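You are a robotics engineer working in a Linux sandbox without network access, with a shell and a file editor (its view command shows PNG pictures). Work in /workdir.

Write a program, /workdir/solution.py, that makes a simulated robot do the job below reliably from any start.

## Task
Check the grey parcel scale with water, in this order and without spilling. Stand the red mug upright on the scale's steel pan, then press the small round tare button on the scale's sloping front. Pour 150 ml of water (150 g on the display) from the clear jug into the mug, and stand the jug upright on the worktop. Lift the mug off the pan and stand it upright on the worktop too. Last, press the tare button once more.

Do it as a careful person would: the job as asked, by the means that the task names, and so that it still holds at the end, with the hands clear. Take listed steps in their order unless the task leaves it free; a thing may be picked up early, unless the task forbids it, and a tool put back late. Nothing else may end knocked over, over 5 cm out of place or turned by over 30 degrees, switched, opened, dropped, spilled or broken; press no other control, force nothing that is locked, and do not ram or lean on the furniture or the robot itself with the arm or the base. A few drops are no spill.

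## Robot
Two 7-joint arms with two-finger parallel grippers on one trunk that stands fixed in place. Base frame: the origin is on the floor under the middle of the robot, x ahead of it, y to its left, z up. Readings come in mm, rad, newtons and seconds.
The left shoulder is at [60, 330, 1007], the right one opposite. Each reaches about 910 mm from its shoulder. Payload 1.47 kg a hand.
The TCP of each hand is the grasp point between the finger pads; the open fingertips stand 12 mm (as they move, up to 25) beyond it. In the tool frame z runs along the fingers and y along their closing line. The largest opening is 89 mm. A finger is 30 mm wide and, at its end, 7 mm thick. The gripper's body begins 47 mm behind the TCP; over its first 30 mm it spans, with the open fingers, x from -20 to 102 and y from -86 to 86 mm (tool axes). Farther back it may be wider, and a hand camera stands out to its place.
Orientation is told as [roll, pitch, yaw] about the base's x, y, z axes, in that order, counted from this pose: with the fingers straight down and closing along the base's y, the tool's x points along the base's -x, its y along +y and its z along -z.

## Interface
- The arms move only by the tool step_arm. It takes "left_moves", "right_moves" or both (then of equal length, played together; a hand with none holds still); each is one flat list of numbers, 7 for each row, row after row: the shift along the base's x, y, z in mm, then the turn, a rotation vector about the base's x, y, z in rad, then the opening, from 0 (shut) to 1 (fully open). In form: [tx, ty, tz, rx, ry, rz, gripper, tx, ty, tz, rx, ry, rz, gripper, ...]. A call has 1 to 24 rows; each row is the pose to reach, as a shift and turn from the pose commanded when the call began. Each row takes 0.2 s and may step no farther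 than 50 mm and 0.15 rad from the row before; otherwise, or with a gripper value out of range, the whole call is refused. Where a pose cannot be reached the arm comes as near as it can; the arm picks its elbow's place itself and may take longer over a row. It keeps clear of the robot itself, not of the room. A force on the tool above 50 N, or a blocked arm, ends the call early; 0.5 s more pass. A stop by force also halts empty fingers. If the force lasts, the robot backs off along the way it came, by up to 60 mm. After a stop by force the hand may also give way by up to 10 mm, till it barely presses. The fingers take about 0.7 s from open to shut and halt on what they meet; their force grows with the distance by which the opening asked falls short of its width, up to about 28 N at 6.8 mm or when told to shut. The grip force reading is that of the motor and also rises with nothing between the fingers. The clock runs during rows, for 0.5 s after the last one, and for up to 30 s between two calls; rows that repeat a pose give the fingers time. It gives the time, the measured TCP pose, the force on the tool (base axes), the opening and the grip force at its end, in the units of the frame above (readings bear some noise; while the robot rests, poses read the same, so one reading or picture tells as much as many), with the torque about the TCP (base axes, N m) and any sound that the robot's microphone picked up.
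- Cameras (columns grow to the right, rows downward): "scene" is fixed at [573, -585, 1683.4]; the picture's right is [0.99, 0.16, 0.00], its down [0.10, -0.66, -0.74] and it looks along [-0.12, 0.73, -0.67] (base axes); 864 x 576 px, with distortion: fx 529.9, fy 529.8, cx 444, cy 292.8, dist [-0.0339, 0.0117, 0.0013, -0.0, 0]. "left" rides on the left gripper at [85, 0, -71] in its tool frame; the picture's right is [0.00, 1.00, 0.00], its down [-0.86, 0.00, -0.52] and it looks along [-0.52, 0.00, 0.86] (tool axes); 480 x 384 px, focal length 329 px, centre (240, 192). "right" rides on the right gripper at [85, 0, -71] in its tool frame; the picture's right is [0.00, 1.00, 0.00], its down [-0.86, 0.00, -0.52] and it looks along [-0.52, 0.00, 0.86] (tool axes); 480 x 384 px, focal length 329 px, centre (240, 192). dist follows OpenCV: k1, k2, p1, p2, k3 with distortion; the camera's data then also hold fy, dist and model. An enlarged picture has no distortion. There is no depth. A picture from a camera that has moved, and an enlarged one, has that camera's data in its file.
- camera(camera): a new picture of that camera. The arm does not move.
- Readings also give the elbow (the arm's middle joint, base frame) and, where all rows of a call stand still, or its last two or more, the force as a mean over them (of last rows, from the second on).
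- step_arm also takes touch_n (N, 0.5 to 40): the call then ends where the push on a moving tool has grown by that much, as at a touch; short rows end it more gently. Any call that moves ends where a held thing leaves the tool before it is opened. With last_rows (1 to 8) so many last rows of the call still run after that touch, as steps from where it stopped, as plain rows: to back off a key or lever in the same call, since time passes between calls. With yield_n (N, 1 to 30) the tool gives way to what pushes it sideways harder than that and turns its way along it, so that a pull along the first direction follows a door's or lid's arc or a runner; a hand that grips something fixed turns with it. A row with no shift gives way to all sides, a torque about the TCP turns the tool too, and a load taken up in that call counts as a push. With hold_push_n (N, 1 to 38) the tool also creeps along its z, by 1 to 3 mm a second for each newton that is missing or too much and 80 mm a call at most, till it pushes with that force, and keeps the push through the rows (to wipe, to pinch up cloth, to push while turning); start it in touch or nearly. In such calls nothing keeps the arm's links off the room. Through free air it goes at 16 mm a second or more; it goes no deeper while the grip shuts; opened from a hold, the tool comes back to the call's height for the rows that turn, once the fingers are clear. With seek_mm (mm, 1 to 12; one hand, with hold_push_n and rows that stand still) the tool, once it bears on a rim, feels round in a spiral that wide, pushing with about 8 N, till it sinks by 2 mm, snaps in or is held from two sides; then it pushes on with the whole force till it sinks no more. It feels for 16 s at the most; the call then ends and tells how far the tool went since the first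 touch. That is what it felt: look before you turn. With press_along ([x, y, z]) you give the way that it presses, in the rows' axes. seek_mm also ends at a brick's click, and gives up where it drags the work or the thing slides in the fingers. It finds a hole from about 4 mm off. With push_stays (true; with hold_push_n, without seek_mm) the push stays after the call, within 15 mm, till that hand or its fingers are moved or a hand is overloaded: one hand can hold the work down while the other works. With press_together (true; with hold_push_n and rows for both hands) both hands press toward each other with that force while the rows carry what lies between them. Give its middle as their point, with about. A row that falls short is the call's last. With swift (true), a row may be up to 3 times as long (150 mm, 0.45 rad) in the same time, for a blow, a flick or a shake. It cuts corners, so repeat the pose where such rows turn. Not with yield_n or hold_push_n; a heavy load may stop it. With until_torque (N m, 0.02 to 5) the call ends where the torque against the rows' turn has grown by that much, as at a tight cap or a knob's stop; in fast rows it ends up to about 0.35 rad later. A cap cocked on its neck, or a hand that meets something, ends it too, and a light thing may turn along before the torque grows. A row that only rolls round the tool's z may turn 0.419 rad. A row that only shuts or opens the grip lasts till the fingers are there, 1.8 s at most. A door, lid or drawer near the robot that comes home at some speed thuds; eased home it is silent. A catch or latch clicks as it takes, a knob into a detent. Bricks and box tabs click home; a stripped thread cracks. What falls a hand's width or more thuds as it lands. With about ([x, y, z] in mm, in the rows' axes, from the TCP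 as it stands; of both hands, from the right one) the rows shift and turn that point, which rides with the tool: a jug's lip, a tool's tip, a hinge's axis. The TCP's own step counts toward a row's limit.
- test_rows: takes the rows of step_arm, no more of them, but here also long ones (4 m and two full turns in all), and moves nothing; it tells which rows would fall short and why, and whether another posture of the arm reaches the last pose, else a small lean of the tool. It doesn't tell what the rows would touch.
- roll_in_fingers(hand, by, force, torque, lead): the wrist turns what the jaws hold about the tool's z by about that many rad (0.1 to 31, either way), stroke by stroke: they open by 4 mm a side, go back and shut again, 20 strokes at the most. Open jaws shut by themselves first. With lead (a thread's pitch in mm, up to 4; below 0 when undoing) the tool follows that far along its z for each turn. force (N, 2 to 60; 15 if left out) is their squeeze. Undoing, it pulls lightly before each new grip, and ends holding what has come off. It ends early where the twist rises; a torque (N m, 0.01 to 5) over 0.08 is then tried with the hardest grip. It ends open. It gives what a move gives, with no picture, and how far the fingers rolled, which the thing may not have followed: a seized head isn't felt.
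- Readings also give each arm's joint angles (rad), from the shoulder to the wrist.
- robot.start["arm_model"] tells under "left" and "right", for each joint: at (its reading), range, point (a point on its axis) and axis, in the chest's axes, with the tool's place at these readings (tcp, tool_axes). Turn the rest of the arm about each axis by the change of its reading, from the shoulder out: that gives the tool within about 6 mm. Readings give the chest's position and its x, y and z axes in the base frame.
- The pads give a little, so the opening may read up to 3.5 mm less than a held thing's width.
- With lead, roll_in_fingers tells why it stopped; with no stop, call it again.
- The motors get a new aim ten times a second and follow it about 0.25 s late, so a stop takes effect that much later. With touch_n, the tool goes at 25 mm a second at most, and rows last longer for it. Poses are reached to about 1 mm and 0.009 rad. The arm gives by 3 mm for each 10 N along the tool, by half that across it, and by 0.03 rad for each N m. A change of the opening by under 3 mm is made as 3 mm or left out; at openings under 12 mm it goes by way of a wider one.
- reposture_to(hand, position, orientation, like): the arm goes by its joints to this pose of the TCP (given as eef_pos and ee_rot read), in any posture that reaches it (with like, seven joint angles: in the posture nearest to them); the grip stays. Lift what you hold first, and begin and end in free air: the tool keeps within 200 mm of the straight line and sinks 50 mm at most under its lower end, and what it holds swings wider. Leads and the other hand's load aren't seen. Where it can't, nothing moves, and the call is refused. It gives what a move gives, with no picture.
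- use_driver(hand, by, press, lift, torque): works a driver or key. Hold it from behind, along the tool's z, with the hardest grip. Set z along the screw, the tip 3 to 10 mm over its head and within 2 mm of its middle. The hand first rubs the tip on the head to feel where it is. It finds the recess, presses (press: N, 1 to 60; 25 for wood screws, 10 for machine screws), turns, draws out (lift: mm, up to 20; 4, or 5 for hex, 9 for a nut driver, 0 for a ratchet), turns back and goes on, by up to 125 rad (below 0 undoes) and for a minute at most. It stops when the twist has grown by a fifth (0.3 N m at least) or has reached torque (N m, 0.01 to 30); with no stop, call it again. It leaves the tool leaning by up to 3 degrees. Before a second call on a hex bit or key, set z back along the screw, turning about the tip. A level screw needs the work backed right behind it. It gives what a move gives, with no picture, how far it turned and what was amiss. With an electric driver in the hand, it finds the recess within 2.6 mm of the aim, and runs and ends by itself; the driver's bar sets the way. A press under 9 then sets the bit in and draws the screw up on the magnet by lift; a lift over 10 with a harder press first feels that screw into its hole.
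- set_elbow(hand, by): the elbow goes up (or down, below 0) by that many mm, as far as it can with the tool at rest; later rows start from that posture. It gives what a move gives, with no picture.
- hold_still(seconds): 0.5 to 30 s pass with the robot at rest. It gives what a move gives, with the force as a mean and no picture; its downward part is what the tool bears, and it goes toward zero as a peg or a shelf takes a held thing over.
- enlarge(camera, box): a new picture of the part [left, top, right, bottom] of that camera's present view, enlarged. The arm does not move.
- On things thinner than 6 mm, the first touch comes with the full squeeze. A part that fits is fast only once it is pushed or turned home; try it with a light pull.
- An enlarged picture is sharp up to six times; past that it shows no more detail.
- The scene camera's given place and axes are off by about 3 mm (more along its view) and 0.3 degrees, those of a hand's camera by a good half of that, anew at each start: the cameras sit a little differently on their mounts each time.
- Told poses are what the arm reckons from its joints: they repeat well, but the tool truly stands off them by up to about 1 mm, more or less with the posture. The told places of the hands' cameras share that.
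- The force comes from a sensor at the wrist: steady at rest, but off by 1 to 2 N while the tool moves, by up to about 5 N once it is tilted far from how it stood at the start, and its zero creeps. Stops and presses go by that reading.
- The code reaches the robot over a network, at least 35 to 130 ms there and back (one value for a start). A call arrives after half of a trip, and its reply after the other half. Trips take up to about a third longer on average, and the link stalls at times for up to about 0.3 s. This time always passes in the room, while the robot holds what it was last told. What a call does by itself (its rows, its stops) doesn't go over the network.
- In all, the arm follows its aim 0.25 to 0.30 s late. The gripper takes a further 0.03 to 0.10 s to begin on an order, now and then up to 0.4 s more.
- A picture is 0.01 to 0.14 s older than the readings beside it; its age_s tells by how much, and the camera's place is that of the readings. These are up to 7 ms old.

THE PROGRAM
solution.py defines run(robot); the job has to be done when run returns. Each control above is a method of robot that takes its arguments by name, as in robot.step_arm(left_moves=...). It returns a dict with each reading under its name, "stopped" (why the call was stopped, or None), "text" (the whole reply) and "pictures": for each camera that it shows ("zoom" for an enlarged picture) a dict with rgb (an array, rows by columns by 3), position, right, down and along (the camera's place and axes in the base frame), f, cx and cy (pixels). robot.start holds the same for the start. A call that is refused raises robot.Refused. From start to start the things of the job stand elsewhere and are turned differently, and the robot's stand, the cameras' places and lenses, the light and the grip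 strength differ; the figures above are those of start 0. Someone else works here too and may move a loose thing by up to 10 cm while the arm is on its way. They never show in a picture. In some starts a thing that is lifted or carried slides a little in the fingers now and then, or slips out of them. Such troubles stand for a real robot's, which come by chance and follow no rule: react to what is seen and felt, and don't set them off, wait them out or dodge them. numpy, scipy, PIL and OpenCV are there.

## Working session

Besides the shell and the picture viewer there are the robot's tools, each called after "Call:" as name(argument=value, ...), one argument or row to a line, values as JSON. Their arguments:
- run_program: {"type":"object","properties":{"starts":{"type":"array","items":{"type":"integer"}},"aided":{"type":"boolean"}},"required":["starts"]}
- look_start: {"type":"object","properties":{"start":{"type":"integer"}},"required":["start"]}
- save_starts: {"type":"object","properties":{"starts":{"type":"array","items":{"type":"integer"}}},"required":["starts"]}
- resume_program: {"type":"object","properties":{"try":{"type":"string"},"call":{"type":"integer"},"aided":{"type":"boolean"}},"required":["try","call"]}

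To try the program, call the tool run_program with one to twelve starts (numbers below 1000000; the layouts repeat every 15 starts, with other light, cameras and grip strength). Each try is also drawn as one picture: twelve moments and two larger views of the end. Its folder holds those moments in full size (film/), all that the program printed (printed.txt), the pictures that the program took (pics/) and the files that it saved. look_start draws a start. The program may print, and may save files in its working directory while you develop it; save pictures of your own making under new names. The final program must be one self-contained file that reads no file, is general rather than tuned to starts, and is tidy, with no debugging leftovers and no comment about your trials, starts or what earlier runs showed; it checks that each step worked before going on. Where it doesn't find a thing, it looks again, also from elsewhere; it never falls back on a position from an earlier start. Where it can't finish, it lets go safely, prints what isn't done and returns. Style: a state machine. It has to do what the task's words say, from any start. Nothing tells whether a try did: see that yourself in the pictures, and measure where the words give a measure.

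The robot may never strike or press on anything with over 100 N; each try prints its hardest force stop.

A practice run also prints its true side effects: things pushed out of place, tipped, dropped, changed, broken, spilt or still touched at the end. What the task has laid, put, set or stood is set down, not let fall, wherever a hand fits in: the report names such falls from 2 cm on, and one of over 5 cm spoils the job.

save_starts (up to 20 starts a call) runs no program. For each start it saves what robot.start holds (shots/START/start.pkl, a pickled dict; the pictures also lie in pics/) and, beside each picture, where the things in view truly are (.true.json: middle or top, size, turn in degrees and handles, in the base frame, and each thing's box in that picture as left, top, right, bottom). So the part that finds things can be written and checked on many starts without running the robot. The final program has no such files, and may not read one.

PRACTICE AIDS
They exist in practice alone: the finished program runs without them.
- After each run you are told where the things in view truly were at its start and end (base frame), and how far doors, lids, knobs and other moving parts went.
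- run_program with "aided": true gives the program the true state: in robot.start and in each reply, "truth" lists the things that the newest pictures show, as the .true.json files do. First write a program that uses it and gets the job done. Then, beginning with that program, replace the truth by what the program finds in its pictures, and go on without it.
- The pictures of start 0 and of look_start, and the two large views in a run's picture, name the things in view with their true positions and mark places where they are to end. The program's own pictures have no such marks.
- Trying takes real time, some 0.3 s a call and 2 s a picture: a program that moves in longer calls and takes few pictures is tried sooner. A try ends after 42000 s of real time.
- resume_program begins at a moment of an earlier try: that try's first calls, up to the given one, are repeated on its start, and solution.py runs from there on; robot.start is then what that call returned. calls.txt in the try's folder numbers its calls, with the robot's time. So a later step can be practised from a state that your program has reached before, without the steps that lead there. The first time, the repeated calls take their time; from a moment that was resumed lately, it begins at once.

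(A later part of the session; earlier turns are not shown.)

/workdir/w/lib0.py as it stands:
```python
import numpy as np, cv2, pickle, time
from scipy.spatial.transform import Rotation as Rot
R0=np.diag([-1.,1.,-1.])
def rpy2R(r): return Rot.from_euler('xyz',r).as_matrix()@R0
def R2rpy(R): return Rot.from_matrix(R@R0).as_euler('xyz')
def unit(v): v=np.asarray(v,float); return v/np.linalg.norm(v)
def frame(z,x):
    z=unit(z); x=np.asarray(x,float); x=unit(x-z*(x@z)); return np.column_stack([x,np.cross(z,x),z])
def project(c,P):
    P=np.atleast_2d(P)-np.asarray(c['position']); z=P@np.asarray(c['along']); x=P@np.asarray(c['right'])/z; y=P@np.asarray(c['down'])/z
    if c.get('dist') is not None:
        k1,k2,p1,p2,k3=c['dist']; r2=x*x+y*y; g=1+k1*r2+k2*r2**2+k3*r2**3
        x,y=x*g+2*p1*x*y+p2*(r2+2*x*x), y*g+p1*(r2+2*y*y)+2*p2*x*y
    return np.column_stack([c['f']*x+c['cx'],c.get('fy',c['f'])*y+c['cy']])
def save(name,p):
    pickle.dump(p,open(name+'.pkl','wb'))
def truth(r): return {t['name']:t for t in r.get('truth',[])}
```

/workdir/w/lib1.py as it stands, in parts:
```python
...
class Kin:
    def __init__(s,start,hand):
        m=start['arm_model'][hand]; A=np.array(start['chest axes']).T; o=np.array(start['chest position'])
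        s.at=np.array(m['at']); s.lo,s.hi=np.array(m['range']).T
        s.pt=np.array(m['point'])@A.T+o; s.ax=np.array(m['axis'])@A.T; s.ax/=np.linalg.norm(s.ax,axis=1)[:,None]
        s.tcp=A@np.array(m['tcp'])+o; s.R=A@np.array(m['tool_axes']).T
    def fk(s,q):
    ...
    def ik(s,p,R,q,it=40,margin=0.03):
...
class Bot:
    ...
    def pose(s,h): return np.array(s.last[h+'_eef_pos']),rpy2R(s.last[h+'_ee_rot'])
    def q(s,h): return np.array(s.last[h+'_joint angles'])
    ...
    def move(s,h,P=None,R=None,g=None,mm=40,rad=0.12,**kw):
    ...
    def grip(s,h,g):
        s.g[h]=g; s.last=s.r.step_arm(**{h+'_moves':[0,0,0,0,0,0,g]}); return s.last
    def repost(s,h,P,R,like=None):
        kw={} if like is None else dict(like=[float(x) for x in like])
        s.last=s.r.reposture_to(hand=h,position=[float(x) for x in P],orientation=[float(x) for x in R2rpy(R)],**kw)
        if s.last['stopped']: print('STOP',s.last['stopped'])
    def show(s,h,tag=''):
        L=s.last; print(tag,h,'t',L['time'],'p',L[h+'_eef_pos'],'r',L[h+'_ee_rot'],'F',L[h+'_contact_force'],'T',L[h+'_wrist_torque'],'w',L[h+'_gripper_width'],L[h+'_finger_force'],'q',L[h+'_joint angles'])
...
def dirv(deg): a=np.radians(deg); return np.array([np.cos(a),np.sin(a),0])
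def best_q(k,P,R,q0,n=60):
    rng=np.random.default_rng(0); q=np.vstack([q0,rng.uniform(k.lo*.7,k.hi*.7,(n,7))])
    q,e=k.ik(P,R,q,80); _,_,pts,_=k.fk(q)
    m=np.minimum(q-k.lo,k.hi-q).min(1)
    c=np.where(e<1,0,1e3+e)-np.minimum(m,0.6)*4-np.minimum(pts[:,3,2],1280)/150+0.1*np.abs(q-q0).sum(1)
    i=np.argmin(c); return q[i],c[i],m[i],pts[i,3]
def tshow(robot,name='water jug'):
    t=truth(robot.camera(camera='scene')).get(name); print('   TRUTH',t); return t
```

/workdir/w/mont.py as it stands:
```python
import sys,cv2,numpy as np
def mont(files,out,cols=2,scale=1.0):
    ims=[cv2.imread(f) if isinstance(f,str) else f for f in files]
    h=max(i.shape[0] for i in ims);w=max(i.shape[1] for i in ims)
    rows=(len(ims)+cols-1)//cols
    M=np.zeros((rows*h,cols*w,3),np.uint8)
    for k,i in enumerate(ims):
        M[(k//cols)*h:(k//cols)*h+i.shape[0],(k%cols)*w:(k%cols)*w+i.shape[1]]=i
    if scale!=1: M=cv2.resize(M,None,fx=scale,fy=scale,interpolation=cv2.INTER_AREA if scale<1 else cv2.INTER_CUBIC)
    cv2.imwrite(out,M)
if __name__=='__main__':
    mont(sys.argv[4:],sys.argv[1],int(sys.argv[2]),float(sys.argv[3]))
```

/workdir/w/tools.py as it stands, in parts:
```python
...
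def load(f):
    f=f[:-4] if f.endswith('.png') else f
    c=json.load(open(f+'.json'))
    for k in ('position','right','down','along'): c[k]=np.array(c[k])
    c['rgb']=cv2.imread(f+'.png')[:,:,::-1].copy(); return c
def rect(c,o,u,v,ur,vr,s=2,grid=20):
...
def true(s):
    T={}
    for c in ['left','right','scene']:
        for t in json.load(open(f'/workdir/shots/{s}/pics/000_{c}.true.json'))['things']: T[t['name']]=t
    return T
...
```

```bash
cd /workdir; head -20 runs/004_start2/printed.txt | cut -c1-260; ls runs/004_start2/pics | head -30
```

```text
   TRUTH {'name': 'water jug', 'centre': [484.0, 95.0, 1015.0], 'size': [175.0, 119.0, 210.0], 'yaw': -162.0, 'tilt': 0, 'foot_top_z': [910.0, 1120.0], 'handles': [[408.0, 70.0, 1044.0]]}
top -1 [ 0.82  0.3   0.01  1.31 -0.    1.53  0.51] -10.4601341621047 1.3626913148483681 [ 153.19879406 -229.80312997 1271.20639017]
at right t 10.4 p [438.4, 80.2, 1087.6] r [0.007, 0.002, -2.827] F [0.0, -0.3, 0.1] T [0.03, 0.0, 0.01] w 52.8 0.0 q [0.932, 0.304, -0.131, 1.311, 0.033, 1.532, 0.49]
still right t 11.5 p [438.3, 80.3, 1087.7] r [0.007, 0.002, -2.827] F [0.2, 0.1, 0.0] T [-0.03, 0.03, 0.0] w 52.8 0.1 q [0.932, 0.304, -0.131, 1.311, 0.033, 1.532, 0.49]
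shut right t 12.8 p [438.3, 80.1, 1087.7] r [0.007, 0.002, -2.826] F [-0.8, -1.0, -0.1] T [0.09, -0.05, 0.04] w 26.4 28.3 q [0.93, 0.302, -0.131, 1.312, 0.033, 1.532, 0.489]
   TRUTH {'name': 'water jug', 'centre': [484.0, 95.0, 1015.0], 'size': [175.0, 119.0, 210.0], 'yaw': -162.0, 'tilt': 0, 'foot_top_z': [910.0, 1120.0], 'handles': [[408.0, 70.0, 1044.0]]}
lifted right t 17.3 p [438.1, 80.4, 1128.4] r [-0.003, -0.007, -2.827] F [0.4, -0.3, -12.2] T [-0.01, 0.19, -0.01] w 21.6 27.7 q [0.913, 0.353, -0.126, 1.121, 0.049, 1.676, 0.487]
   TRUTH {'name': 'water jug', 'centre': [450.0, 85.0, 1043.0], 'size': [175.0, 119.0, 210.0], 'yaw': -162.0, 'tilt': 29, 'foot_top_z': [908.0, 1177.0], 'handles': [[397.0, 68.0, 1106.0]]}
lifted5 right t 23.1 p [438.1, 80.4, 1128.4] r [-0.003, -0.007, -2.827] F [0.0, -0.4, -12.1] T [0.0, 0.14, -0.01] w 21.6 28.1 q [0.913, 0.353, -0.126, 1.121, 0.049, 1.676, 0.487]
   TRUTH {'name': 'water jug', 'centre': [451.0, 85.0, 1043.0], 'size': [175.0, 119.0, 210.0], 'yaw': -162.0, 'tilt': 29, 'foot_top_z': [908.0, 1177.0], 'handles': [[397.0, 68.0, 1106.0]]}
short right 27.4 0.053 _force: 27.2
right_joint angles: [0.929, 0.276, -0.122, 1.279, 0.014, 1.539, 0.501]
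right_elbow: [142.9, -230.0, 1275.0]
right joints allow a turn about the tool's z of: [2.618, -3.665]
chest position: [-0.6, -0.0, 1006.9]
chest axes: [[1.0, 0.0, 0.0004], [0.0, 1.0, 0.0001], [-0.0004, -0.0001, 1.0]]
down right t 25.7 p [438.9, 80.5, 1115.4] r [-0.007, 0.053, -2.829] F [-2.3, -2.4, 25.2] T [-0.17, -0.35, -0.02] w 22.8 27.2 q [0.929, 0.276, -0.122, 1.279, 0.014, 1.539, 0.501]
short right 6.1 0.017 3.6
right_finger_force: 0.3
right_joint angles: [0.895, 0.415, -0.112, 0.953, 0.044, 1.794, 0.485]
000_left.json
000_left.png
000_right.json
000_right.png
000_scene.json
000_scene.png
002_scene.json
002_scene.png
009_scene.json
009_scene.png
012_scene.json
012_scene.png
013_zoom.json
013_zoom.png
016_scene.json
016_scene.png
022_scene.json
022_scene.png
029_scene.json
029_scene.png
032_scene.json
032_scene.png
033_zoom.json
033_zoom.png
036_scene.json
036_scene.png
042_scene.json
042_scene.png
```

View /workdir/runs/004_start2/film.png

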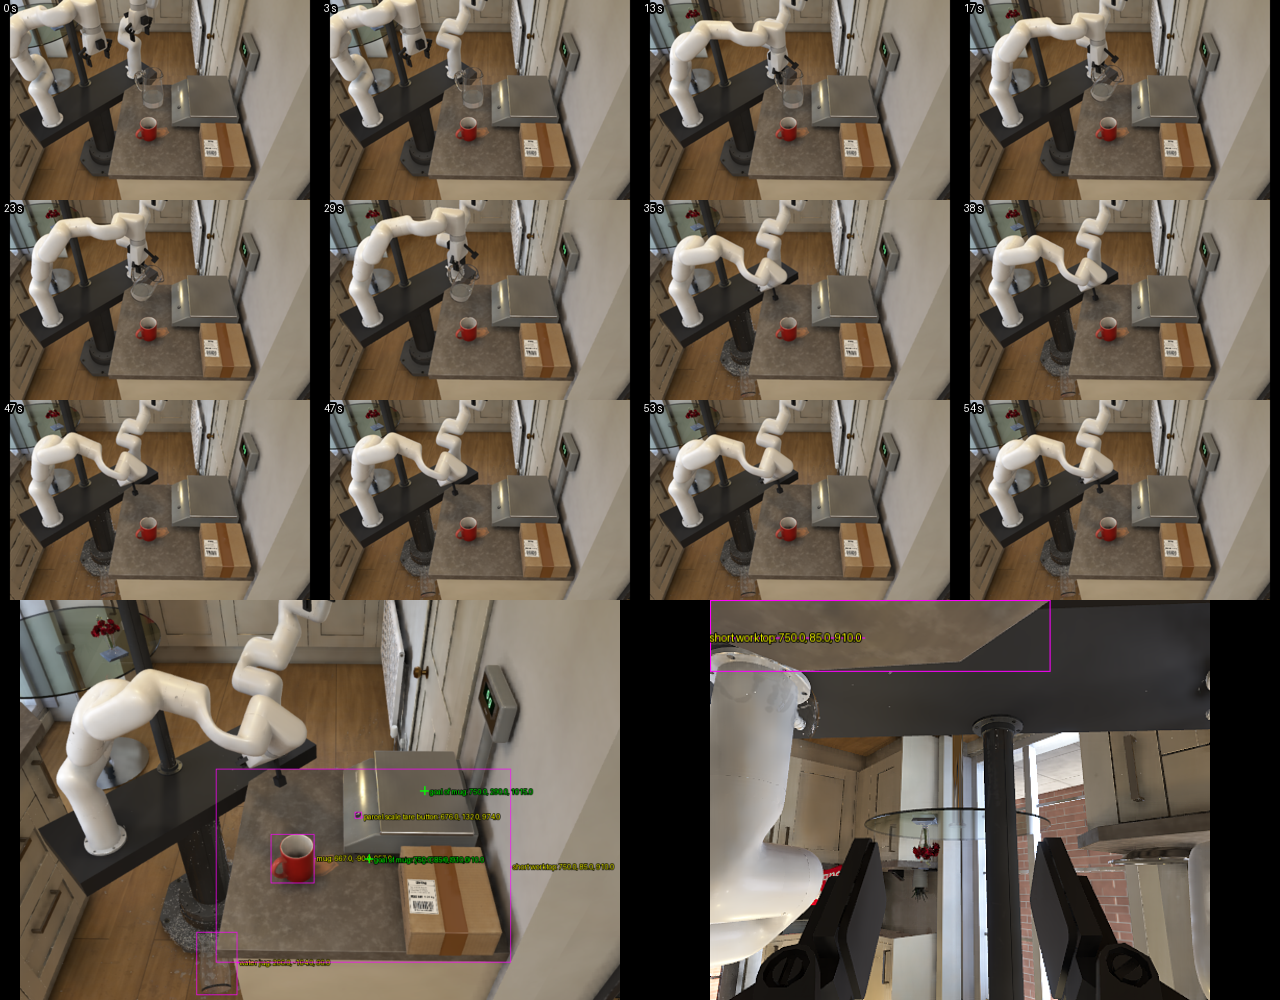

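```bash
cd /workdir; cat >> w/lib1.py <<'E'
def rot(axis,deg): return Rot.from_rotvec(unit(axis)*np.radians(deg)).as_matrix()
def jug_rel(robot,b,H,tag=''):
    t=truth(robot.camera(camera='scene')).get('water jug')
    if t is None: print('no jug'); return
    P,R=b.pose(H); c=np.array(t['centre']); hd=np.array(t['handles'][0]); v=hd-c
    pitch=np.degrees(np.arctan2(v[2],np.hypot(v[0],v[1])))-19.8
    L=b.last
    print(f"{tag:8s} t={L['time']} tilt {t['tilt']} inplane {pitch:.1f} yaw {t['yaw']} foot {t['foot_top_z'][0]} centre_tool {(R.T@(c-P)).round(0)} handle_tool {(R.T@(hd-P)).round(0)} w {L[H+'_gripper_width']} ff {L[H+'_finger_force']} F {L[H+'_contact_force']} Ttool {(R.T@np.array(L[H+'_wrist_torque'])).round(2)}")
    return t
E
cat w/lib0.py w/lib1.py > solution.py; cat >> solution.py <<'E'
def run(robot):
    b=Bot(robot); T=truth(robot.start)
    b.move('right',[250,-400,1300])
    H='left'
    r,hh,be=104,136,30
    j=tshow(robot); h=dirv(j['yaw']); A=np.array(j['centre'])-24*h-[0,0,105]
    G=A+h*r+Z*hh; a=np.radians(be); lat=np.cross(Z,h)
    opts=[]
    for sg in (1,-1):
        z=sg*lat*np.cos(a)-Z*np.sin(a)
        R=frame(z,Z); opts.append((best_q(b.kin[H],G,R,b.q(H)),R,sg))
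    opts.sort(key=lambda o:o[0][1]); (q,c,m,el),R,sg=opts[0]; z=R[:,2]; print(sg,q.round(2),c,m,el)
    pre=G-z*70
    q1,_=b.kin[H].ik(pre+Z*120,R,q)
    b.repost(H,pre+Z*120,R,q1[0]); b.move(H,pre,R,g=.45); robot.camera(camera=H); b.move(H,G,R,mm=15); b.show(H,'at')
    b.grip(H,0); jug_rel(robot,b,H,'shut'); robot.camera(camera=H)
    b.move(H,G+Z*50,R,mm=6); b.last=robot.hold_still(seconds=1); jug_rel(robot,b,H,'lifted')
    robot.enlarge(camera='scene',box=[250,120,520,340]); robot.camera(camera=H)
    b.last=robot.hold_still(seconds=10); jug_rel(robot,b,H,'lifted10')
    for t in (15,30,45,55,45,30,0):
        b.move(H,G+Z*90,rot(-lat,t)@R,mm=10,rad=0.04); b.last=robot.hold_still(seconds=1); jug_rel(robot,b,H,f'tilt{t}')
        if t==55: robot.enlarge(camera='scene',box=[250,120,520,340]); robot.camera(camera=H)
    b.move(H,G,R,mm=5); jug_rel(robot,b,H,'down'); b.grip(H,.45); b.move(H,pre,R,mm=15); jug_rel(robot,b,H,'free')
E
```

```text
(no output)
```

Call:
run_program(
  starts=[2],
  aided=true,
)

```text
start 2: the program ran to its end; ended at 63 s after 44 calls; force stops 0; side effects: none; picture: runs/005_start2/film.png
truly, at the start (base frame, mm): mug middle [667.0, -90.0, 957.0], turned -95.0 degrees; parcel scale pan top [750.0, 290.0, 1015.0], turned -45.0 degrees; parcel scale tare button middle [676.0, 132.0, 974.0], slid to -0.0 (shut 0.0, open 2.0); water jug middle [484.0, 95.0, 1015.0], turned -162.0 degrees; short worktop top [750.0, 85.0, 910.0], turned 45.0 degrees
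truly, at the end (base frame, mm): mug middle [667.0, -90.0, 957.0], turned -95.0 degrees; parcel scale pan top [750.0, 290.0, 1015.0], turned -45.0 degrees; parcel scale tare button middle [676.0, 132.0, 974.0], slid to -0.0 (shut 0.0, open 2.0); water jug middle [486.0, 109.0, 1015.0], turned -161.0 degrees; short worktop top [750.0, 85.0, 910.0], turned 45.0 degrees; parcel scale middle [735.0, 276.0, 1120.0], turned -45.0 degrees
truly, parts that move: parcel scale tare button slides from 0 (shut) to 2 (open) mm: -0 at the start, -0 to -0 on the way, -0 at the end
-155.0 foot 931.0 centre_tool [-41. -72.  11.] handle_tool [-2.  3. -0.] w 19.2 ff 27.8 F [-0.4, -0.1, -12.2] Ttool [-0.48  0.19 -0.77]
lifted10 t=26.1 tilt 10 inplane 9.1 yaw -156.0 foot 931.0 centre_tool [-41. -72.  11.] handle_tool [-2.  3. -0.] w 19.2 ff 28.2 F [-0.3, 0.0, -12.3] Ttool [-0.48  0.2  -0.77]
tilt15   t=29.9 tilt 25 inplane 23.2 yaw -154.0 foot 943.0 centre_tool [-40. -72.  13.] handle_tool [1. 2. 2.] w 17.6 ff 27.6 F [-0.3, 0.2, -12.2] Ttool [-0.4   0.16 -0.56]
tilt30   t=33.6 tilt 38 inplane 36.7 yaw -154.0 foot 925.0 centre_tool [-37. -74.  13.] handle_tool [1. 2. 2.] w 16.8 ff 27.6 F [-0.6, 0.4, -12.0] Ttool [-0.26  0.11 -0.35]
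tilt45   t=37.3 tilt 52 inplane 50.8 yaw -152.0 foot 918.0 centre_tool [-36. -74.  14.] handle_tool [1. 2. 3.] w 16.4 ff 28.0 F [-0.3, 0.2, -11.9] Ttool [-0.11  0.04 -0.09]
tilt55   t=40.7 tilt 61 inplane 59.0 yaw -150.0 foot 921.0 centre_tool [-36. -74.  13.] handle_tool [1. 2. 3.] w 16.4 ff 28.0 F [0.1, 0.3, -12.4] Ttool [-0.09  0.01  0.09]
tilt45   t=44.4 tilt 52 inplane 51.3 yaw -152.0 foot 917.0 centre_tool [-36. -74.  13.] handle_tool [2. 2. 2.] w 16.4 ff 27.8 F [0.1, 0.3, -12.1] Ttool [-0.16  0.01 -0.08]
tilt30   t=49.1 tilt 37 inplane 36.3 yaw -154.0 foot 924.0 centre_tool [-36. -74.  13.] handle_tool [1. 1. 2.] w 16.4 ff 27.8 F [0.0, 0.3, -12.0] Ttool [-0.31  0.05 -0.35]
tilt0    t=55.0 tilt 11 inplane 9.2 yaw -153.0 foot 972.0 centre_tool [-41. -71.  11.] handle_tool [1. 2. 2.] w 17.6 ff 28.2 F [0.2, 0.2, -12.1] Ttool [-0.55  0.2  -0.77]
short left 8.5 0.055 ht_finger_force: 0.0
right_joint angles: [0.873, -0.707, -0.4, 1.463, -0.356, 2.318, -2.827]
right_elbow: [-22.9, -461.0, 1261.1]
left joints allow a turn about the tool's z of: [2.967, -4.887]
chest position: [-0.3, 0.1, 1006.9]
chest axes: [[1.0, 0.0, 0.0002], [0.0, 1.0, 0.0], [-0.0002, 0.0, 1.0]]
down     t=59.6 tilt 5 inplane 3.7 yaw -153.0 foot 908.0 centre_tool [-38. -73.   9.] handle_tool [2. 2. 3.] w 16.4 ff 27.7 F [-3.2, -0.6, 1.9] Ttool [0.25 0.05 0.41]
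short left 3.1 0.007 8.8
right_finger_force: 0.2
right_joint angles: [0.873, -0.707, -0.4, 1.463, -0.356, 2.318, -2.827]
right_elbow: [-22.9, -461.0, 1261.1]
left joints allow a turn about the tool's z of: [2.967, -4.712]
chest position: [-0.2, 0.1, 1006.9]
chest axes: [[1.0, 0.0, 0.0], [0.0, 1.0, 0.0], [0.0, 0.0, 1.0]]
free     t=63.1 tilt 0 inplane -0.2 yaw -161.0 foot 910.0 centre_tool [-31. -88.  72.] handle_tool [-6. -6. 59.] w 40.0 ff 0.1 F [0.1, 0.2, -0.3] Ttool [-0.06  0.02  0.05]
```

```bash
cd /workdir; head -8 runs/005_start2/printed.txt | cut -c1-260; cd runs/005_start2/pics; python3 - <<'E'
import sys,glob,cv2; sys.path.insert(0,'/workdir/w')
from mont import mont
z=[cv2.resize(cv2.imread(f),(720,480)) for f in sorted(glob.glob('*zoom.png'))]
l=[cv2.imread(f) for f in sorted(glob.glob('*left.png'))[1:]]
import numpy as np
a=np.hstack(z); b=np.hstack([cv2.resize(i,(360,288),interpolation=cv2.INTER_AREA) for i in l])
cv2.imwrite('/workdir/w/a.png',np.vstack([a,b]))
E
```

```text
   TRUTH {'name': 'water jug', 'centre': [484.0, 95.0, 1015.0], 'size': [175.0, 119.0, 210.0], 'yaw': -162.0, 'tilt': 0, 'foot_top_z': [910.0, 1120.0], 'handles': [[408.0, 70.0, 1044.0]]}
1 [ 0.66 -0.56 -0.22  2.64  1.24  0.62 -1.74] -10.021084206549133 0.5230057790321148 [ -20.74551193  407.88484099 1282.70595315]
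at left t 8.8 p [408.2, 69.1, 1045.6] r [0.002, 1.044, 1.885] F [-0.3, 0.4, -0.1] T [-0.01, -0.04, -0.05] w 40.4 0.1 q [0.785, -0.572, -0.319, 2.641, 1.182, 0.56, -1.709]
shut     t=10.0 tilt 0 inplane 0.2 yaw -162.0 foot 910.0 centre_tool [-28. -77.  17.] handle_tool [-2.  2.  1.] w 17.2 ff 27.6 F [1.6, 1.6, 0.3] Ttool [0.42 0.06 0.49]
lifted   t=15.0 tilt 10 inplane 9.0 yaw -155.0 foot 931.0 centre_tool [-41. -72.  11.] handle_tool [-2.  3. -0.] w 19.2 ff 27.8 F [-0.4, -0.1, -12.2] Ttool [-0.48  0.19 -0.77]
lifted10 t=26.1 tilt 10 inplane 9.1 yaw -156.0 foot 931.0 centre_tool [-41. -72.  11.] handle_tool [-2.  3. -0.] w 19.2 ff 28.2 F [-0.3, 0.0, -12.3] Ttool [-0.48  0.2  -0.77]
tilt15   t=29.9 tilt 25 inplane 23.2 yaw -154.0 foot 943.0 centre_tool [-40. -72.  13.] handle_tool [1. 2. 2.] w 17.6 ff 27.6 F [-0.3, 0.2, -12.2] Ttool [-0.4   0.16 -0.56]
tilt30   t=33.6 tilt 38 inplane 36.7 yaw -154.0 foot 925.0 centre_tool [-37. -74.  13.] handle_tool [1. 2. 2.] w 16.8 ff 27.6 F [-0.6, 0.4, -12.0] Ttool [-0.26  0.11 -0.35]
```

View /workdir/w/a.png

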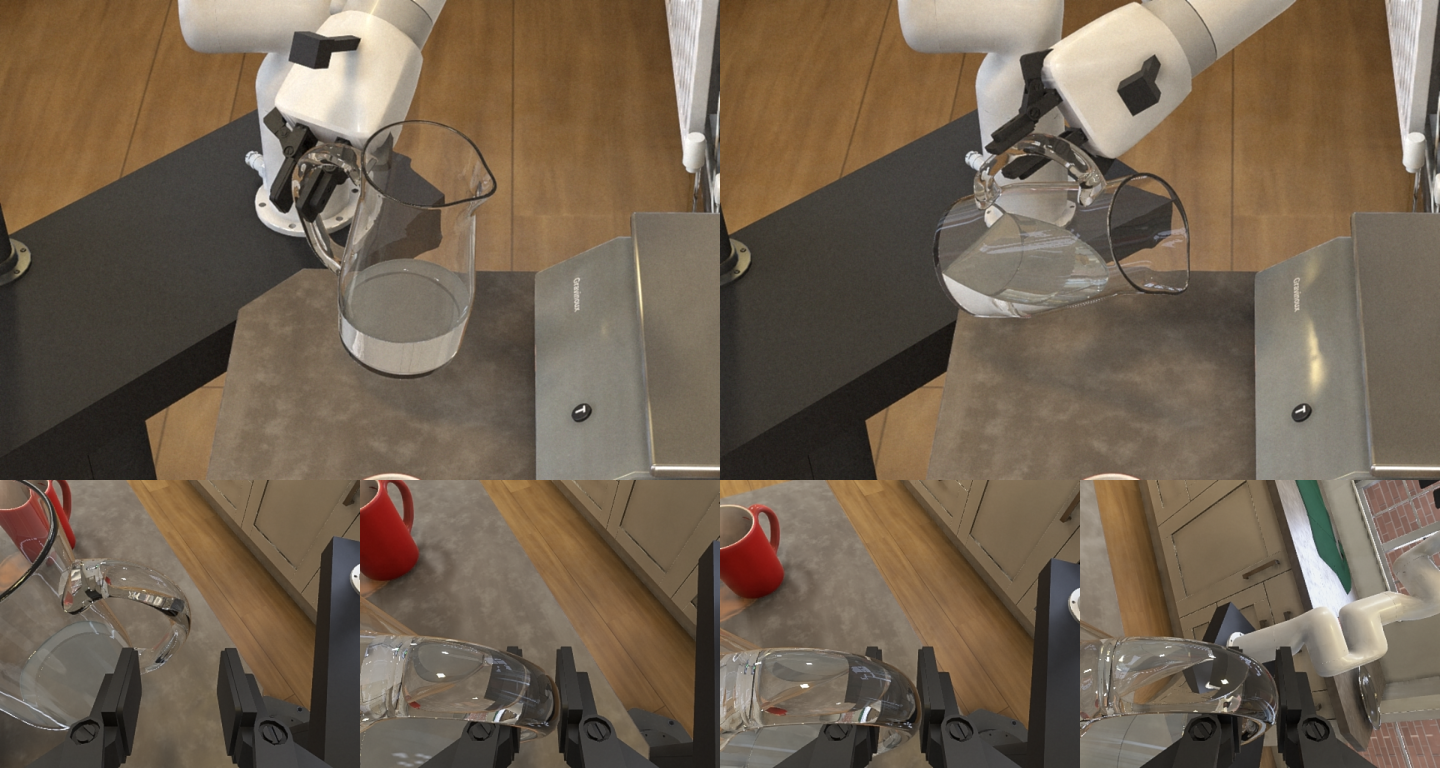

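```bash
cd /workdir; cat >> w/tools.py <<'E'
def scale_frame(s):
    p=true(s)['parcel scale pan']; r=dirv(p['yaw']); return np.array(p['top']),r,np.cross(Z,r)
E
python3 - <<'E'
import sys; sys.path.insert(0,'w')
from tools import *
for s in range(15):
    T=true(s); o,r,b=scale_frame(s); M=np.array([r,b,Z])
    j=T['water jug']; m=T['mug']; y=T['parcel scale pan']['yaw']
    ja=np.array(j['centre'])-24*dirv(j['yaw']); ma=np.array(m['centre'])-19*dirv(m['yaw'])
    print(s,'btn',(M@(T['parcel scale tare button']['handles'][0]-o)).round(0),'jug',(M@(ja-o))[:2].round(),(j['yaw']-y+180)%360-180,'mug',(M@(ma-o))[:2].round(),(m['yaw']-y+180)%360-180,'Lsh',(M@([60,330,0]-o))[:2].round(),'Rsh',(M@([60,-330,0]-o))[:2].round())
ims=[]
o,r,b=scale_frame(2); c=load('runs/003_start2/pics/000_scene')
ims.append(rect(c,o,r,b,(-200,200),(-240,200),1.5))
ims.append(rect(c,o+r*160,b,Z,(-240,200),(-120,340),1.5))
c=load('runs/003_start2/pics/009_zoom'); ims.append(rect(c,o+b*125,r,Z,(-100,100),(160,360),3,10))
o,r,b=scale_frame(5); c=load('shots/5/pics/000_scene')
ims.append(rect(c,o-Z*105,r,b,(-300,650),(-520,240),0.7,50))
ims.append(rect(c,o+r*80,b,Z,(-40,240),(100,360),2.2))
o,r,b=scale_frame(11); c=load('shots/11/pics/000_scene')
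ims.append(rect(c,o-r*160,b,Z,(-240,200),(-120,340),1.5))
mont(ims,'w/a.png',3,0.9)
E
```

```text
0 btn [  60. -165.  -39.] jug [  16. -349.] -150.0 mug [ 192. -316.] -47.0 Lsh [-341. -460.] Rsh [ 126. -926.]
1 btn [  60. -165.  -39.] jug [  49. -438.] 86.0 mug [ 186. -313.] 102.0 Lsh [-444. -460.] Rsh [  23. -926.]
2 btn [  60. -165.  -39.] jug [ -39. -305.] -117.0 mug [ 198. -313.] -50.0 Lsh [-516. -460.] Rsh [ -49. -926.]
3 btn [  59. -164.  -39.] jug [  21. -357.] 99.0 mug [ 191. -317.] -125.0 Lsh [-491. -459.] Rsh [ -25. -926.]
4 btn [  62. -164.  -37.] jug [   5. -356.] -151.0 mug [ 205. -307.] -101.0 Lsh [-380. -409.] Rsh [  87. -876.]
5 btn [  60. -164.  -39.] jug [ -25. -303.] -157.0 mug [ 210. -307.] 104.0 Lsh [-172. -812.] Rsh [ 488. -812.]
6 btn [  60. -165.  -39.] jug [ -93. -387.] 50.0 mug [ 131. -304.] -163.0 Lsh [-471. -460.] Rsh [  -4. -926.]
7 btn [  60. -165.  -39.] jug [ -11. -320.] -152.0 mug [ 191. -315.] -170.0 Lsh [-339. -409.] Rsh [ 128. -876.]
8 btn [  60. -163.  -39.] jug [  40. -417.] 157.0 mug [ 199. -295.] -109.0 Lsh [-461. -409.] Rsh [   6. -875.]
9 btn [  60. -164.  -39.] jug [  -1. -393.] 112.0 mug [ 161. -333.] -63.0 Lsh [-239. -625.] Rsh [ 421. -625.]
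10 btn [  60. -165.  -39.] jug [  -0. -411.] 147.0 mug [ 189. -301.] -54.0 Lsh [-473. -409.] Rsh [  -6. -876.]
11 btn [  60. -164.  -39.] jug [ -44. -362.] -58.0 mug [ 188. -336.] 90.0 Lsh [-222. -655.] Rsh [ 438. -655.]
12 btn [  60. -165.  -39.] jug [-126. -301.] -87.0 mug [ 164. -327.] 154.0 Lsh [-538. -409.] Rsh [ -71. -876.]
13 btn [  60. -165.  -39.] jug [  37. -352.] 156.0 mug [ 187. -336.] 90.0 Lsh [-463. -409.] Rsh [   4. -876.]
14 btn [  60. -165.  -39.] jug [  45. -316.] -175.0 mug [ 206. -321.] 112.0 Lsh [-487. -409.] Rsh [ -21. -876.]
```

View /workdir/w/a.png

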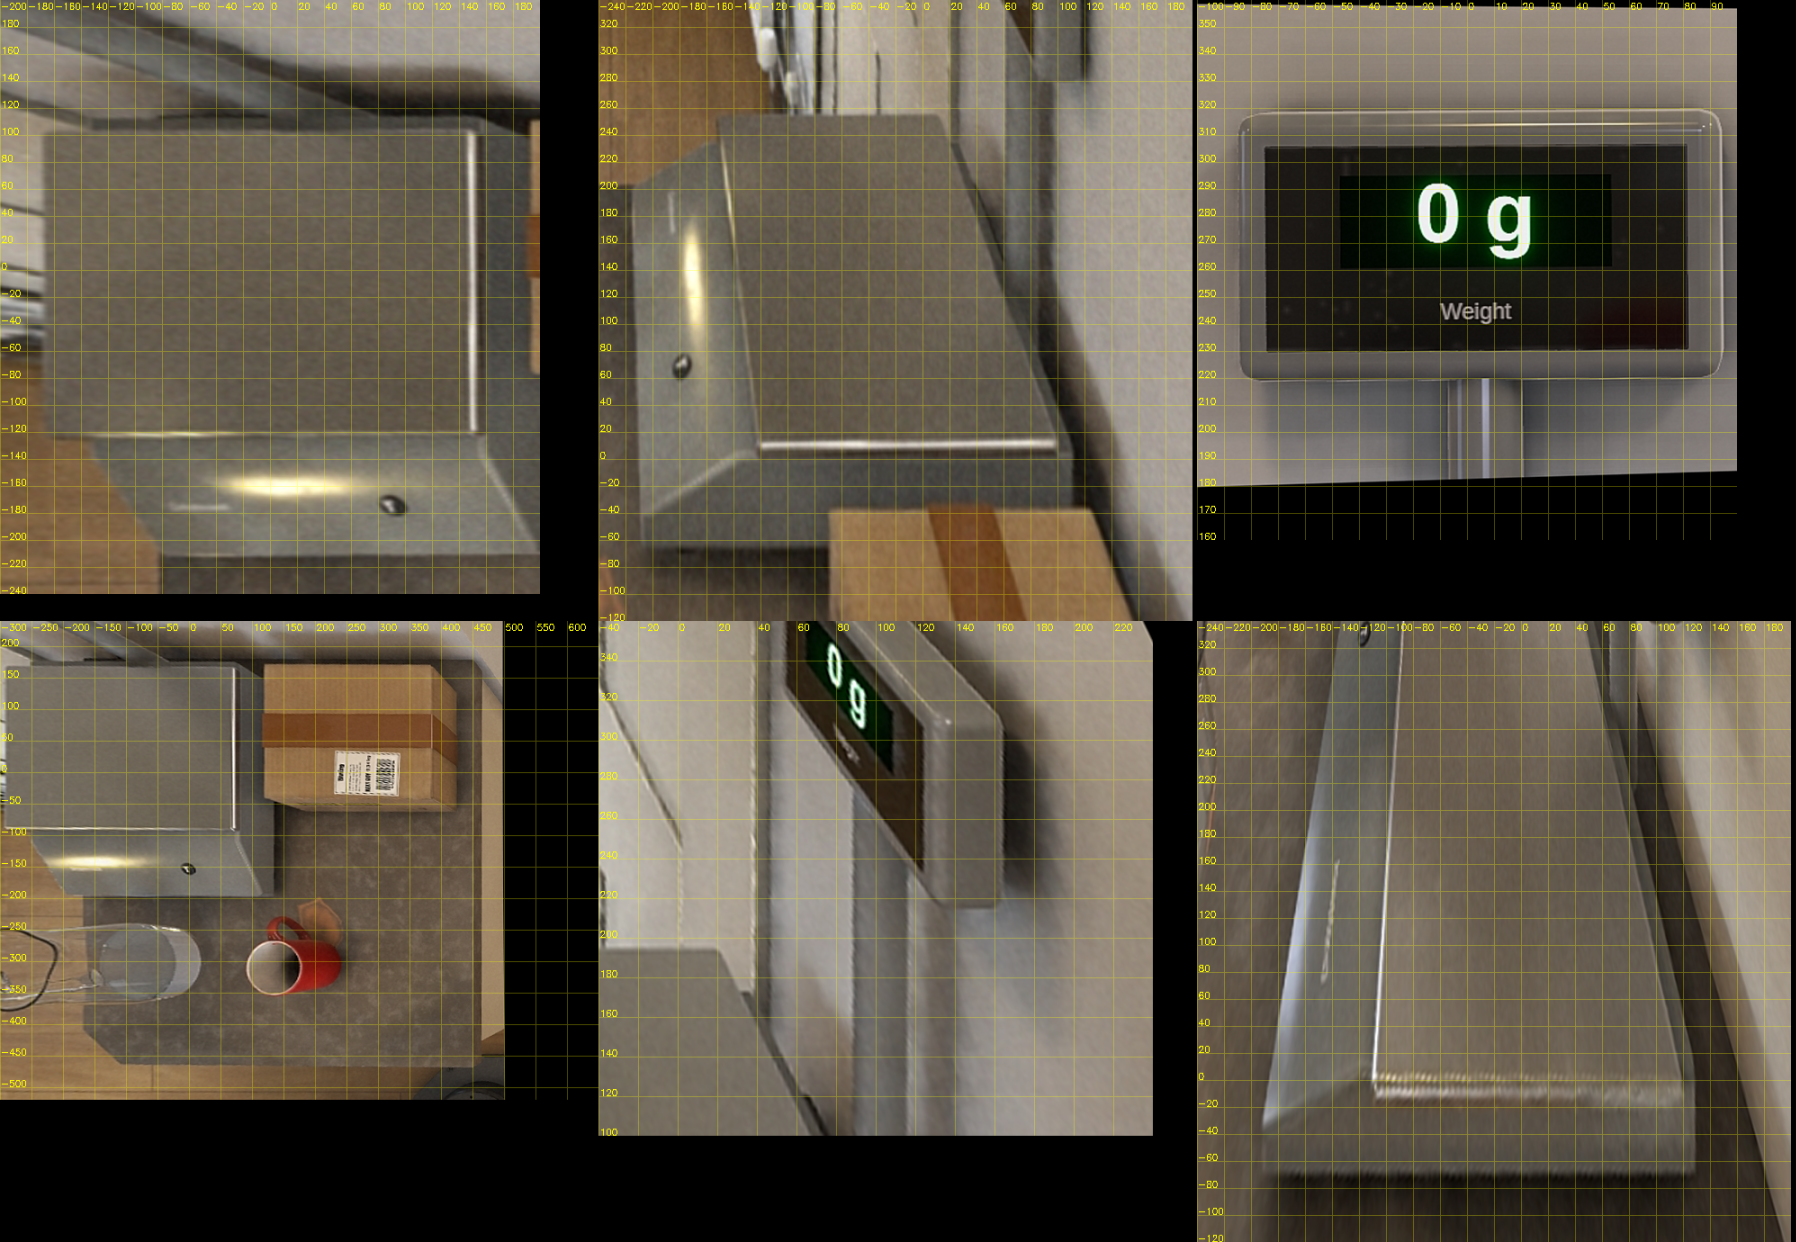

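```bash
mkdir -p /workdir/src; cd /workdir/src; cat > a_head.py <<'E'
"""Check a parcel scale with 150 g of water, using two arms.

Lengths are in mm and poses are 4x4 matrices in the robot's base frame. The frames of the things:
  scale  origin in the middle of the pan's top, x to its right, y to its back, z up
  mug    origin in the middle of its foot, x toward the handle, z up
  jug    origin in the middle of its foot, x toward the handle (the spout is at -x), z up
"""
import itertools

import cv2
import numpy as np
from scipy.optimize import least_squares
from scipy.spatial.transform import Rotation


class Trouble(Exception):
    """A step did not work; the state machine decides how to go on."""


E
cat > b_geom.py <<'E'
# ---------------------------------------------------------------- geometry

X, Y, Z = np.eye(3)
FINGERS_DOWN = np.diag([-1.0, 1.0, -1.0])
HANDS = ("left", "right")


def other(hand):
    return HANDS[hand == "left"]


def unit(v):
    v = np.asarray(v, float)
    return v / np.linalg.norm(v, axis=-1, keepdims=True)


def pose(R=np.eye(3), p=(0, 0, 0)):
    T = np.eye(4)
    T[:3, :3], T[:3, 3] = R, p
    return T


def shift(*p):
    return pose(p=np.ravel(p))


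def turn(axis, degrees, about=(0, 0, 0)):
    R = Rotation.from_rotvec(unit(axis) * np.radians(degrees)).as_matrix()
    return pose(R, np.asarray(about, float) - R @ np.asarray(about, float))


def standing(p, heading):
    """The pose of an upright thing."""
    return shift(p) @ turn(Z, heading)


def facing(z, x, p):
    """The pose at p whose z axis is z and whose x axis is as near to x as can be."""
    z = unit(z)
    x = unit(x - z * np.dot(x, z))
    return pose(np.column_stack([x, np.cross(z, x), z]), p)


def inv(T):
    return pose(T[:3, :3].T, -T[:3, :3].T @ T[:3, 3])


def apply(T, points):
    """Points (k, 3) or a point, carried by a pose or by a stack of poses."""
    points = np.asarray(points, float)
    if points.ndim == 1:
        return T[..., :3, :3] @ points + T[..., :3, 3]
    return points @ np.swapaxes(T[..., :3, :3], -1, -2) + T[..., None, :3, 3]


def bearing(v):
    return float(np.degrees(np.arctan2(v[1], v[0])))


def heading_of(T):
    """Where a thing's x axis would point if the thing were righted about its y axis."""
    return bearing(T[:3, 1]) - 90


def lean_of(T):
    return float(np.degrees(np.arccos(np.clip(T[2, 2], -1, 1))))


def wrap(degrees):
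    return (degrees + 180) % 360 - 180


def step_between(A, B):
    """Shift and rotation vector from pose A to pose B."""
    return B[:3, 3] - A[:3, 3], Rotation.from_matrix(B[:3, :3] @ A[:3, :3].T).as_rotvec()


def line(A, B, n):
    """n poses on the straight way from A (left out) to B."""
    d, w = step_between(A, B)
    k = np.arange(1, n + 1)[:, None] / n
    T = np.tile(np.eye(4), (n, 1, 1))
    T[:, :3, :3] = Rotation.from_rotvec(k * w).as_matrix() @ A[:3, :3]
    T[:, :3, 3] = A[:3, 3] + k * d
    return list(T)


def circle(radius, height, n):
    a = np.arange(n) * 2 * np.pi / n
    return np.column_stack([radius * np.cos(a), radius * np.sin(a), np.full(n, height)])


E
cat > c_arm.py <<'E'
# ---------------------------------------------------------------- arms and the room around them

CAMERA_MOUNT = facing([-0.5175, 0, 0.8557], Y, [85, 0, -71])
# Balls (x, y, z, radius) that cover the hand in the tool's frame, and the held things in theirs.
HAND_BALLS = np.array([[0, 0, -250, 55], [0, 0, -200, 50], [0, 0, -155, 48], [0, 22, -115, 44], [0, -22, -115, 44],
                       [0, 30, -80, 34], [0, -30, -80, 34], [85, 0, -74, 25], [58, 0, -100, 22]], float)
MUG_BALLS = np.array([[*p, 20] for h in (19, 77) for p in circle(24, h, 6)] + [[60, 0, 55, 24]], float)
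JUG_BALLS = np.array([[*p, 25] for r, h in ((38, 23), (38, 70), (32, 125), (30, 188)) for p in circle(r, h, 8)]
                     + [[-52, 0, 202, 12], [90, 0, 160, 26], [90, 0, 100, 26]], float)


def finger_balls(opening):
    half = opening / 2
    return np.array([[0, side * y, z, radius] for side in (1, -1)
                     for y, z, radius in ((half + 2, 2, 16), (half + 6, -22, 18), (half + 22, -52, 22))], float)


def carry_balls(T, balls):
    centres = apply(T, balls[:, :3])
    return np.concatenate([centres, np.broadcast_to(balls[:, 3:], centres.shape[:-1] + (1,))], -1)


class Arm:
    """Kinematics of one arm; every method works on a batch of postures."""

    def __init__(self, start, hand):
        model = start["arm_model"][hand]
        chest = pose(np.array(start["chest axes"]).T, start["chest position"])
        self.reference = np.array(model["at"])
        self.low, self.high = np.array(model["range"]).T
        self.points = apply(chest, model["point"])
        self.axes = unit(np.array(model["axis"]) @ chest[:3, :3].T)
        self.crosses = np.array([np.cross(np.eye(3), a) for a in self.axes])
        self.tool = chest @ facing(model["tool_axes"][2], np.array(model["tool_axes"][0]), model["tcp"])
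        self.shoulder = self.points[0]

    def forward(self, q):
        """Tool poses, joint points and joint axes."""
        angle = (np.atleast_2d(q) - self.reference)[..., None, None]
        turns = np.eye(3) + np.sin(angle) * self.crosses + (1 - np.cos(angle)) * (self.crosses @ self.crosses)
        n = len(angle)
        points, axes = np.empty((n, 7, 3)), np.empty((n, 7, 3))
        R, p = np.broadcast_to(np.eye(3), (n, 3, 3)), self.shoulder
        for i in range(7):
            p = p + R @ (self.points[i] - self.points[max(i - 1, 0)])
            points[:, i], axes[:, i] = p, R @ self.axes[i]
            R = R @ turns[:, i]
        T = np.tile(np.eye(4), (n, 1, 1))
        T[:, :3, :3], T[:, :3, 3] = R @ self.tool[:3, :3], p + R @ (self.tool[:3, 3] - self.points[6])
        return T, points, axes

    def solve(self, goal, q, rounds):
        """The postures that reach the goal poses with the least change from q, and how far they miss."""
        reach = 300.0
        for k in range(rounds + 1):
            T, points, axes = self.forward(q)
            D = goal[..., :3, :3] @ np.swapaxes(T[:, :3, :3], 1, 2)
            sine = (D[:, [2, 0, 1], [1, 2, 0]] - D[:, [1, 2, 0], [2, 0, 1]]) / 2
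            size = np.linalg.norm(sine, axis=1) + 1e-12
            angle = np.arctan2(size, (np.trace(D, axis1=1, axis2=2) - 1) / 2)
            miss = np.hstack([(goal[..., :3, 3] - T[:, :3, 3]) / reach, sine * (angle / size)[:, None]])
            if k == rounds:
                return q, np.linalg.norm(miss, axis=1) * reach
            Jt = np.concatenate([np.cross(axes, T[:, None, :3, 3] - points) / reach, axes], 2)
            dq = (Jt @ np.linalg.solve(np.swapaxes(Jt, 1, 2) @ Jt + 1e-3 * np.eye(6), miss[..., None]))[..., 0]
            dq *= np.minimum(1, 0.5 / (np.abs(dq).max(1, keepdims=True) + 1e-9))
            q = np.clip(q + dq, self.low, self.high)

    def seeds(self, goal, n, rng):
        """Postures with the elbow up, turned roughly toward the goal."""
        _, points, _ = self.forward(np.array([0, 0, 0, 1.5, 0, 1.5, 0]) * np.ones((1, 7)))
        swing = wrap(bearing(goal[:3, 3] - self.shoulder) - bearing(points[0, 4] - self.shoulder))
        middle = np.array([np.radians(swing) * self.axes[0, 2], 0, 0, 1.6, 0, 1.2, 0])
        spread = np.array([1.0, 0.7, 0.9, 0.7, 1.8, 1.2, 2.6])
        return np.clip(middle + spread * rng.uniform(-1, 1, (n, 7)), self.low, self.high)

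    def leeway(self, q):
        """How far (rad) the postures are from a joint's end, or from a stretched elbow."""
        _, points, _ = self.forward(q)
        upper, lower = unit(points[:, 3] - points[:, 1]), unit(points[:, 4] - points[:, 3])
        bend = np.arccos(np.clip((upper * lower).sum(1), -1, 1))
        return np.minimum(np.minimum(q - self.low, self.high - q).min(1), bend - 0.25)

    def balls(self, q):
        """Tool poses, and balls that cover the links from the upper arm to the hand's body."""
        T, points, axes = self.forward(q)
        shoulder, top, elbow, wrist = points[:, 1], points[:, 2], points[:, 3], points[:, 4]
        heel = wrist - axes[:, 4] * ((wrist - elbow) * axes[:, 4]).sum(1, keepdims=True)
        links = [(shoulder + k * (top - shoulder), r) for k, r in ((0.4, 72), (0.7, 66), (1, 72))] + [(elbow, 92)]
        links += [(heel + k * (wrist - heel), r) for k, r in ((0, 76), (0.25, 60), (0.5, 58), (0.75, 76), (1, 88))]
        links = np.stack([np.column_stack([c, np.full(len(c), r)]) for c, r in links], 1)
        return T, np.concatenate([links, carry_balls(T, HAND_BALLS)], 1)


E
cd ..; cat > w/dev.py <<'E'
import sys,glob,json,pickle,time
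sys.path.insert(0,'/workdir/w')
from mont import mont
import tools
from tools import load,true,dirv,rect
src=''.join(open(f).read() for f in sorted(glob.glob('/workdir/src/[a-z]_*.py')))
exec(compile(src,'SRC','exec'))
def start(s): return pickle.load(open(f'/workdir/shots/{s}/start.pkl','rb'))
def true_poses(T):
    out={}
    if 'parcel scale pan' in T: p=T['parcel scale pan']; out['scale']=standing(p['top'],p['yaw'])
    if 'mug' in T: m=T['mug']; out['mug']=standing(np.array(m['centre'])-19*dirv(m['yaw'])-[0,0,47.3],m['yaw'])
    if 'water jug' in T: j=T['water jug']; out['jug']=standing(np.array(j['centre'])-24*dirv(j['yaw'])-[0,0,105],j['yaw'])
    return out
E
python3 - <<'E'
import sys; sys.path.insert(0,'w')
from dev import *
ims=[]
for s in (2,4,9,11):
    st=start(s); c=st['pictures']['scene']; im=c['rgb'][:,:,::-1].copy()
    for h in HANDS:
        a=Arm(st,h); T,B=a.balls(np.array(st[h+'_joint angles'])); B=np.vstack([B[0],carry_balls(T[0],finger_balls(89))])
        for b in B:
            uv=tools.project(c,b[:3])[0]; d=(b[:3]-c['position'])@c['along']
            cv2.circle(im,tuple(int(x) for x in uv),int(c['f']*b[3]/d),(0,255,0) if h=='left' else (255,0,255),1)
    ims.append(im[:400,:600] if s!=11 else im[:400,264:])
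mont(ims,'w/a.png',2)
E
```

```text
(no output)
```

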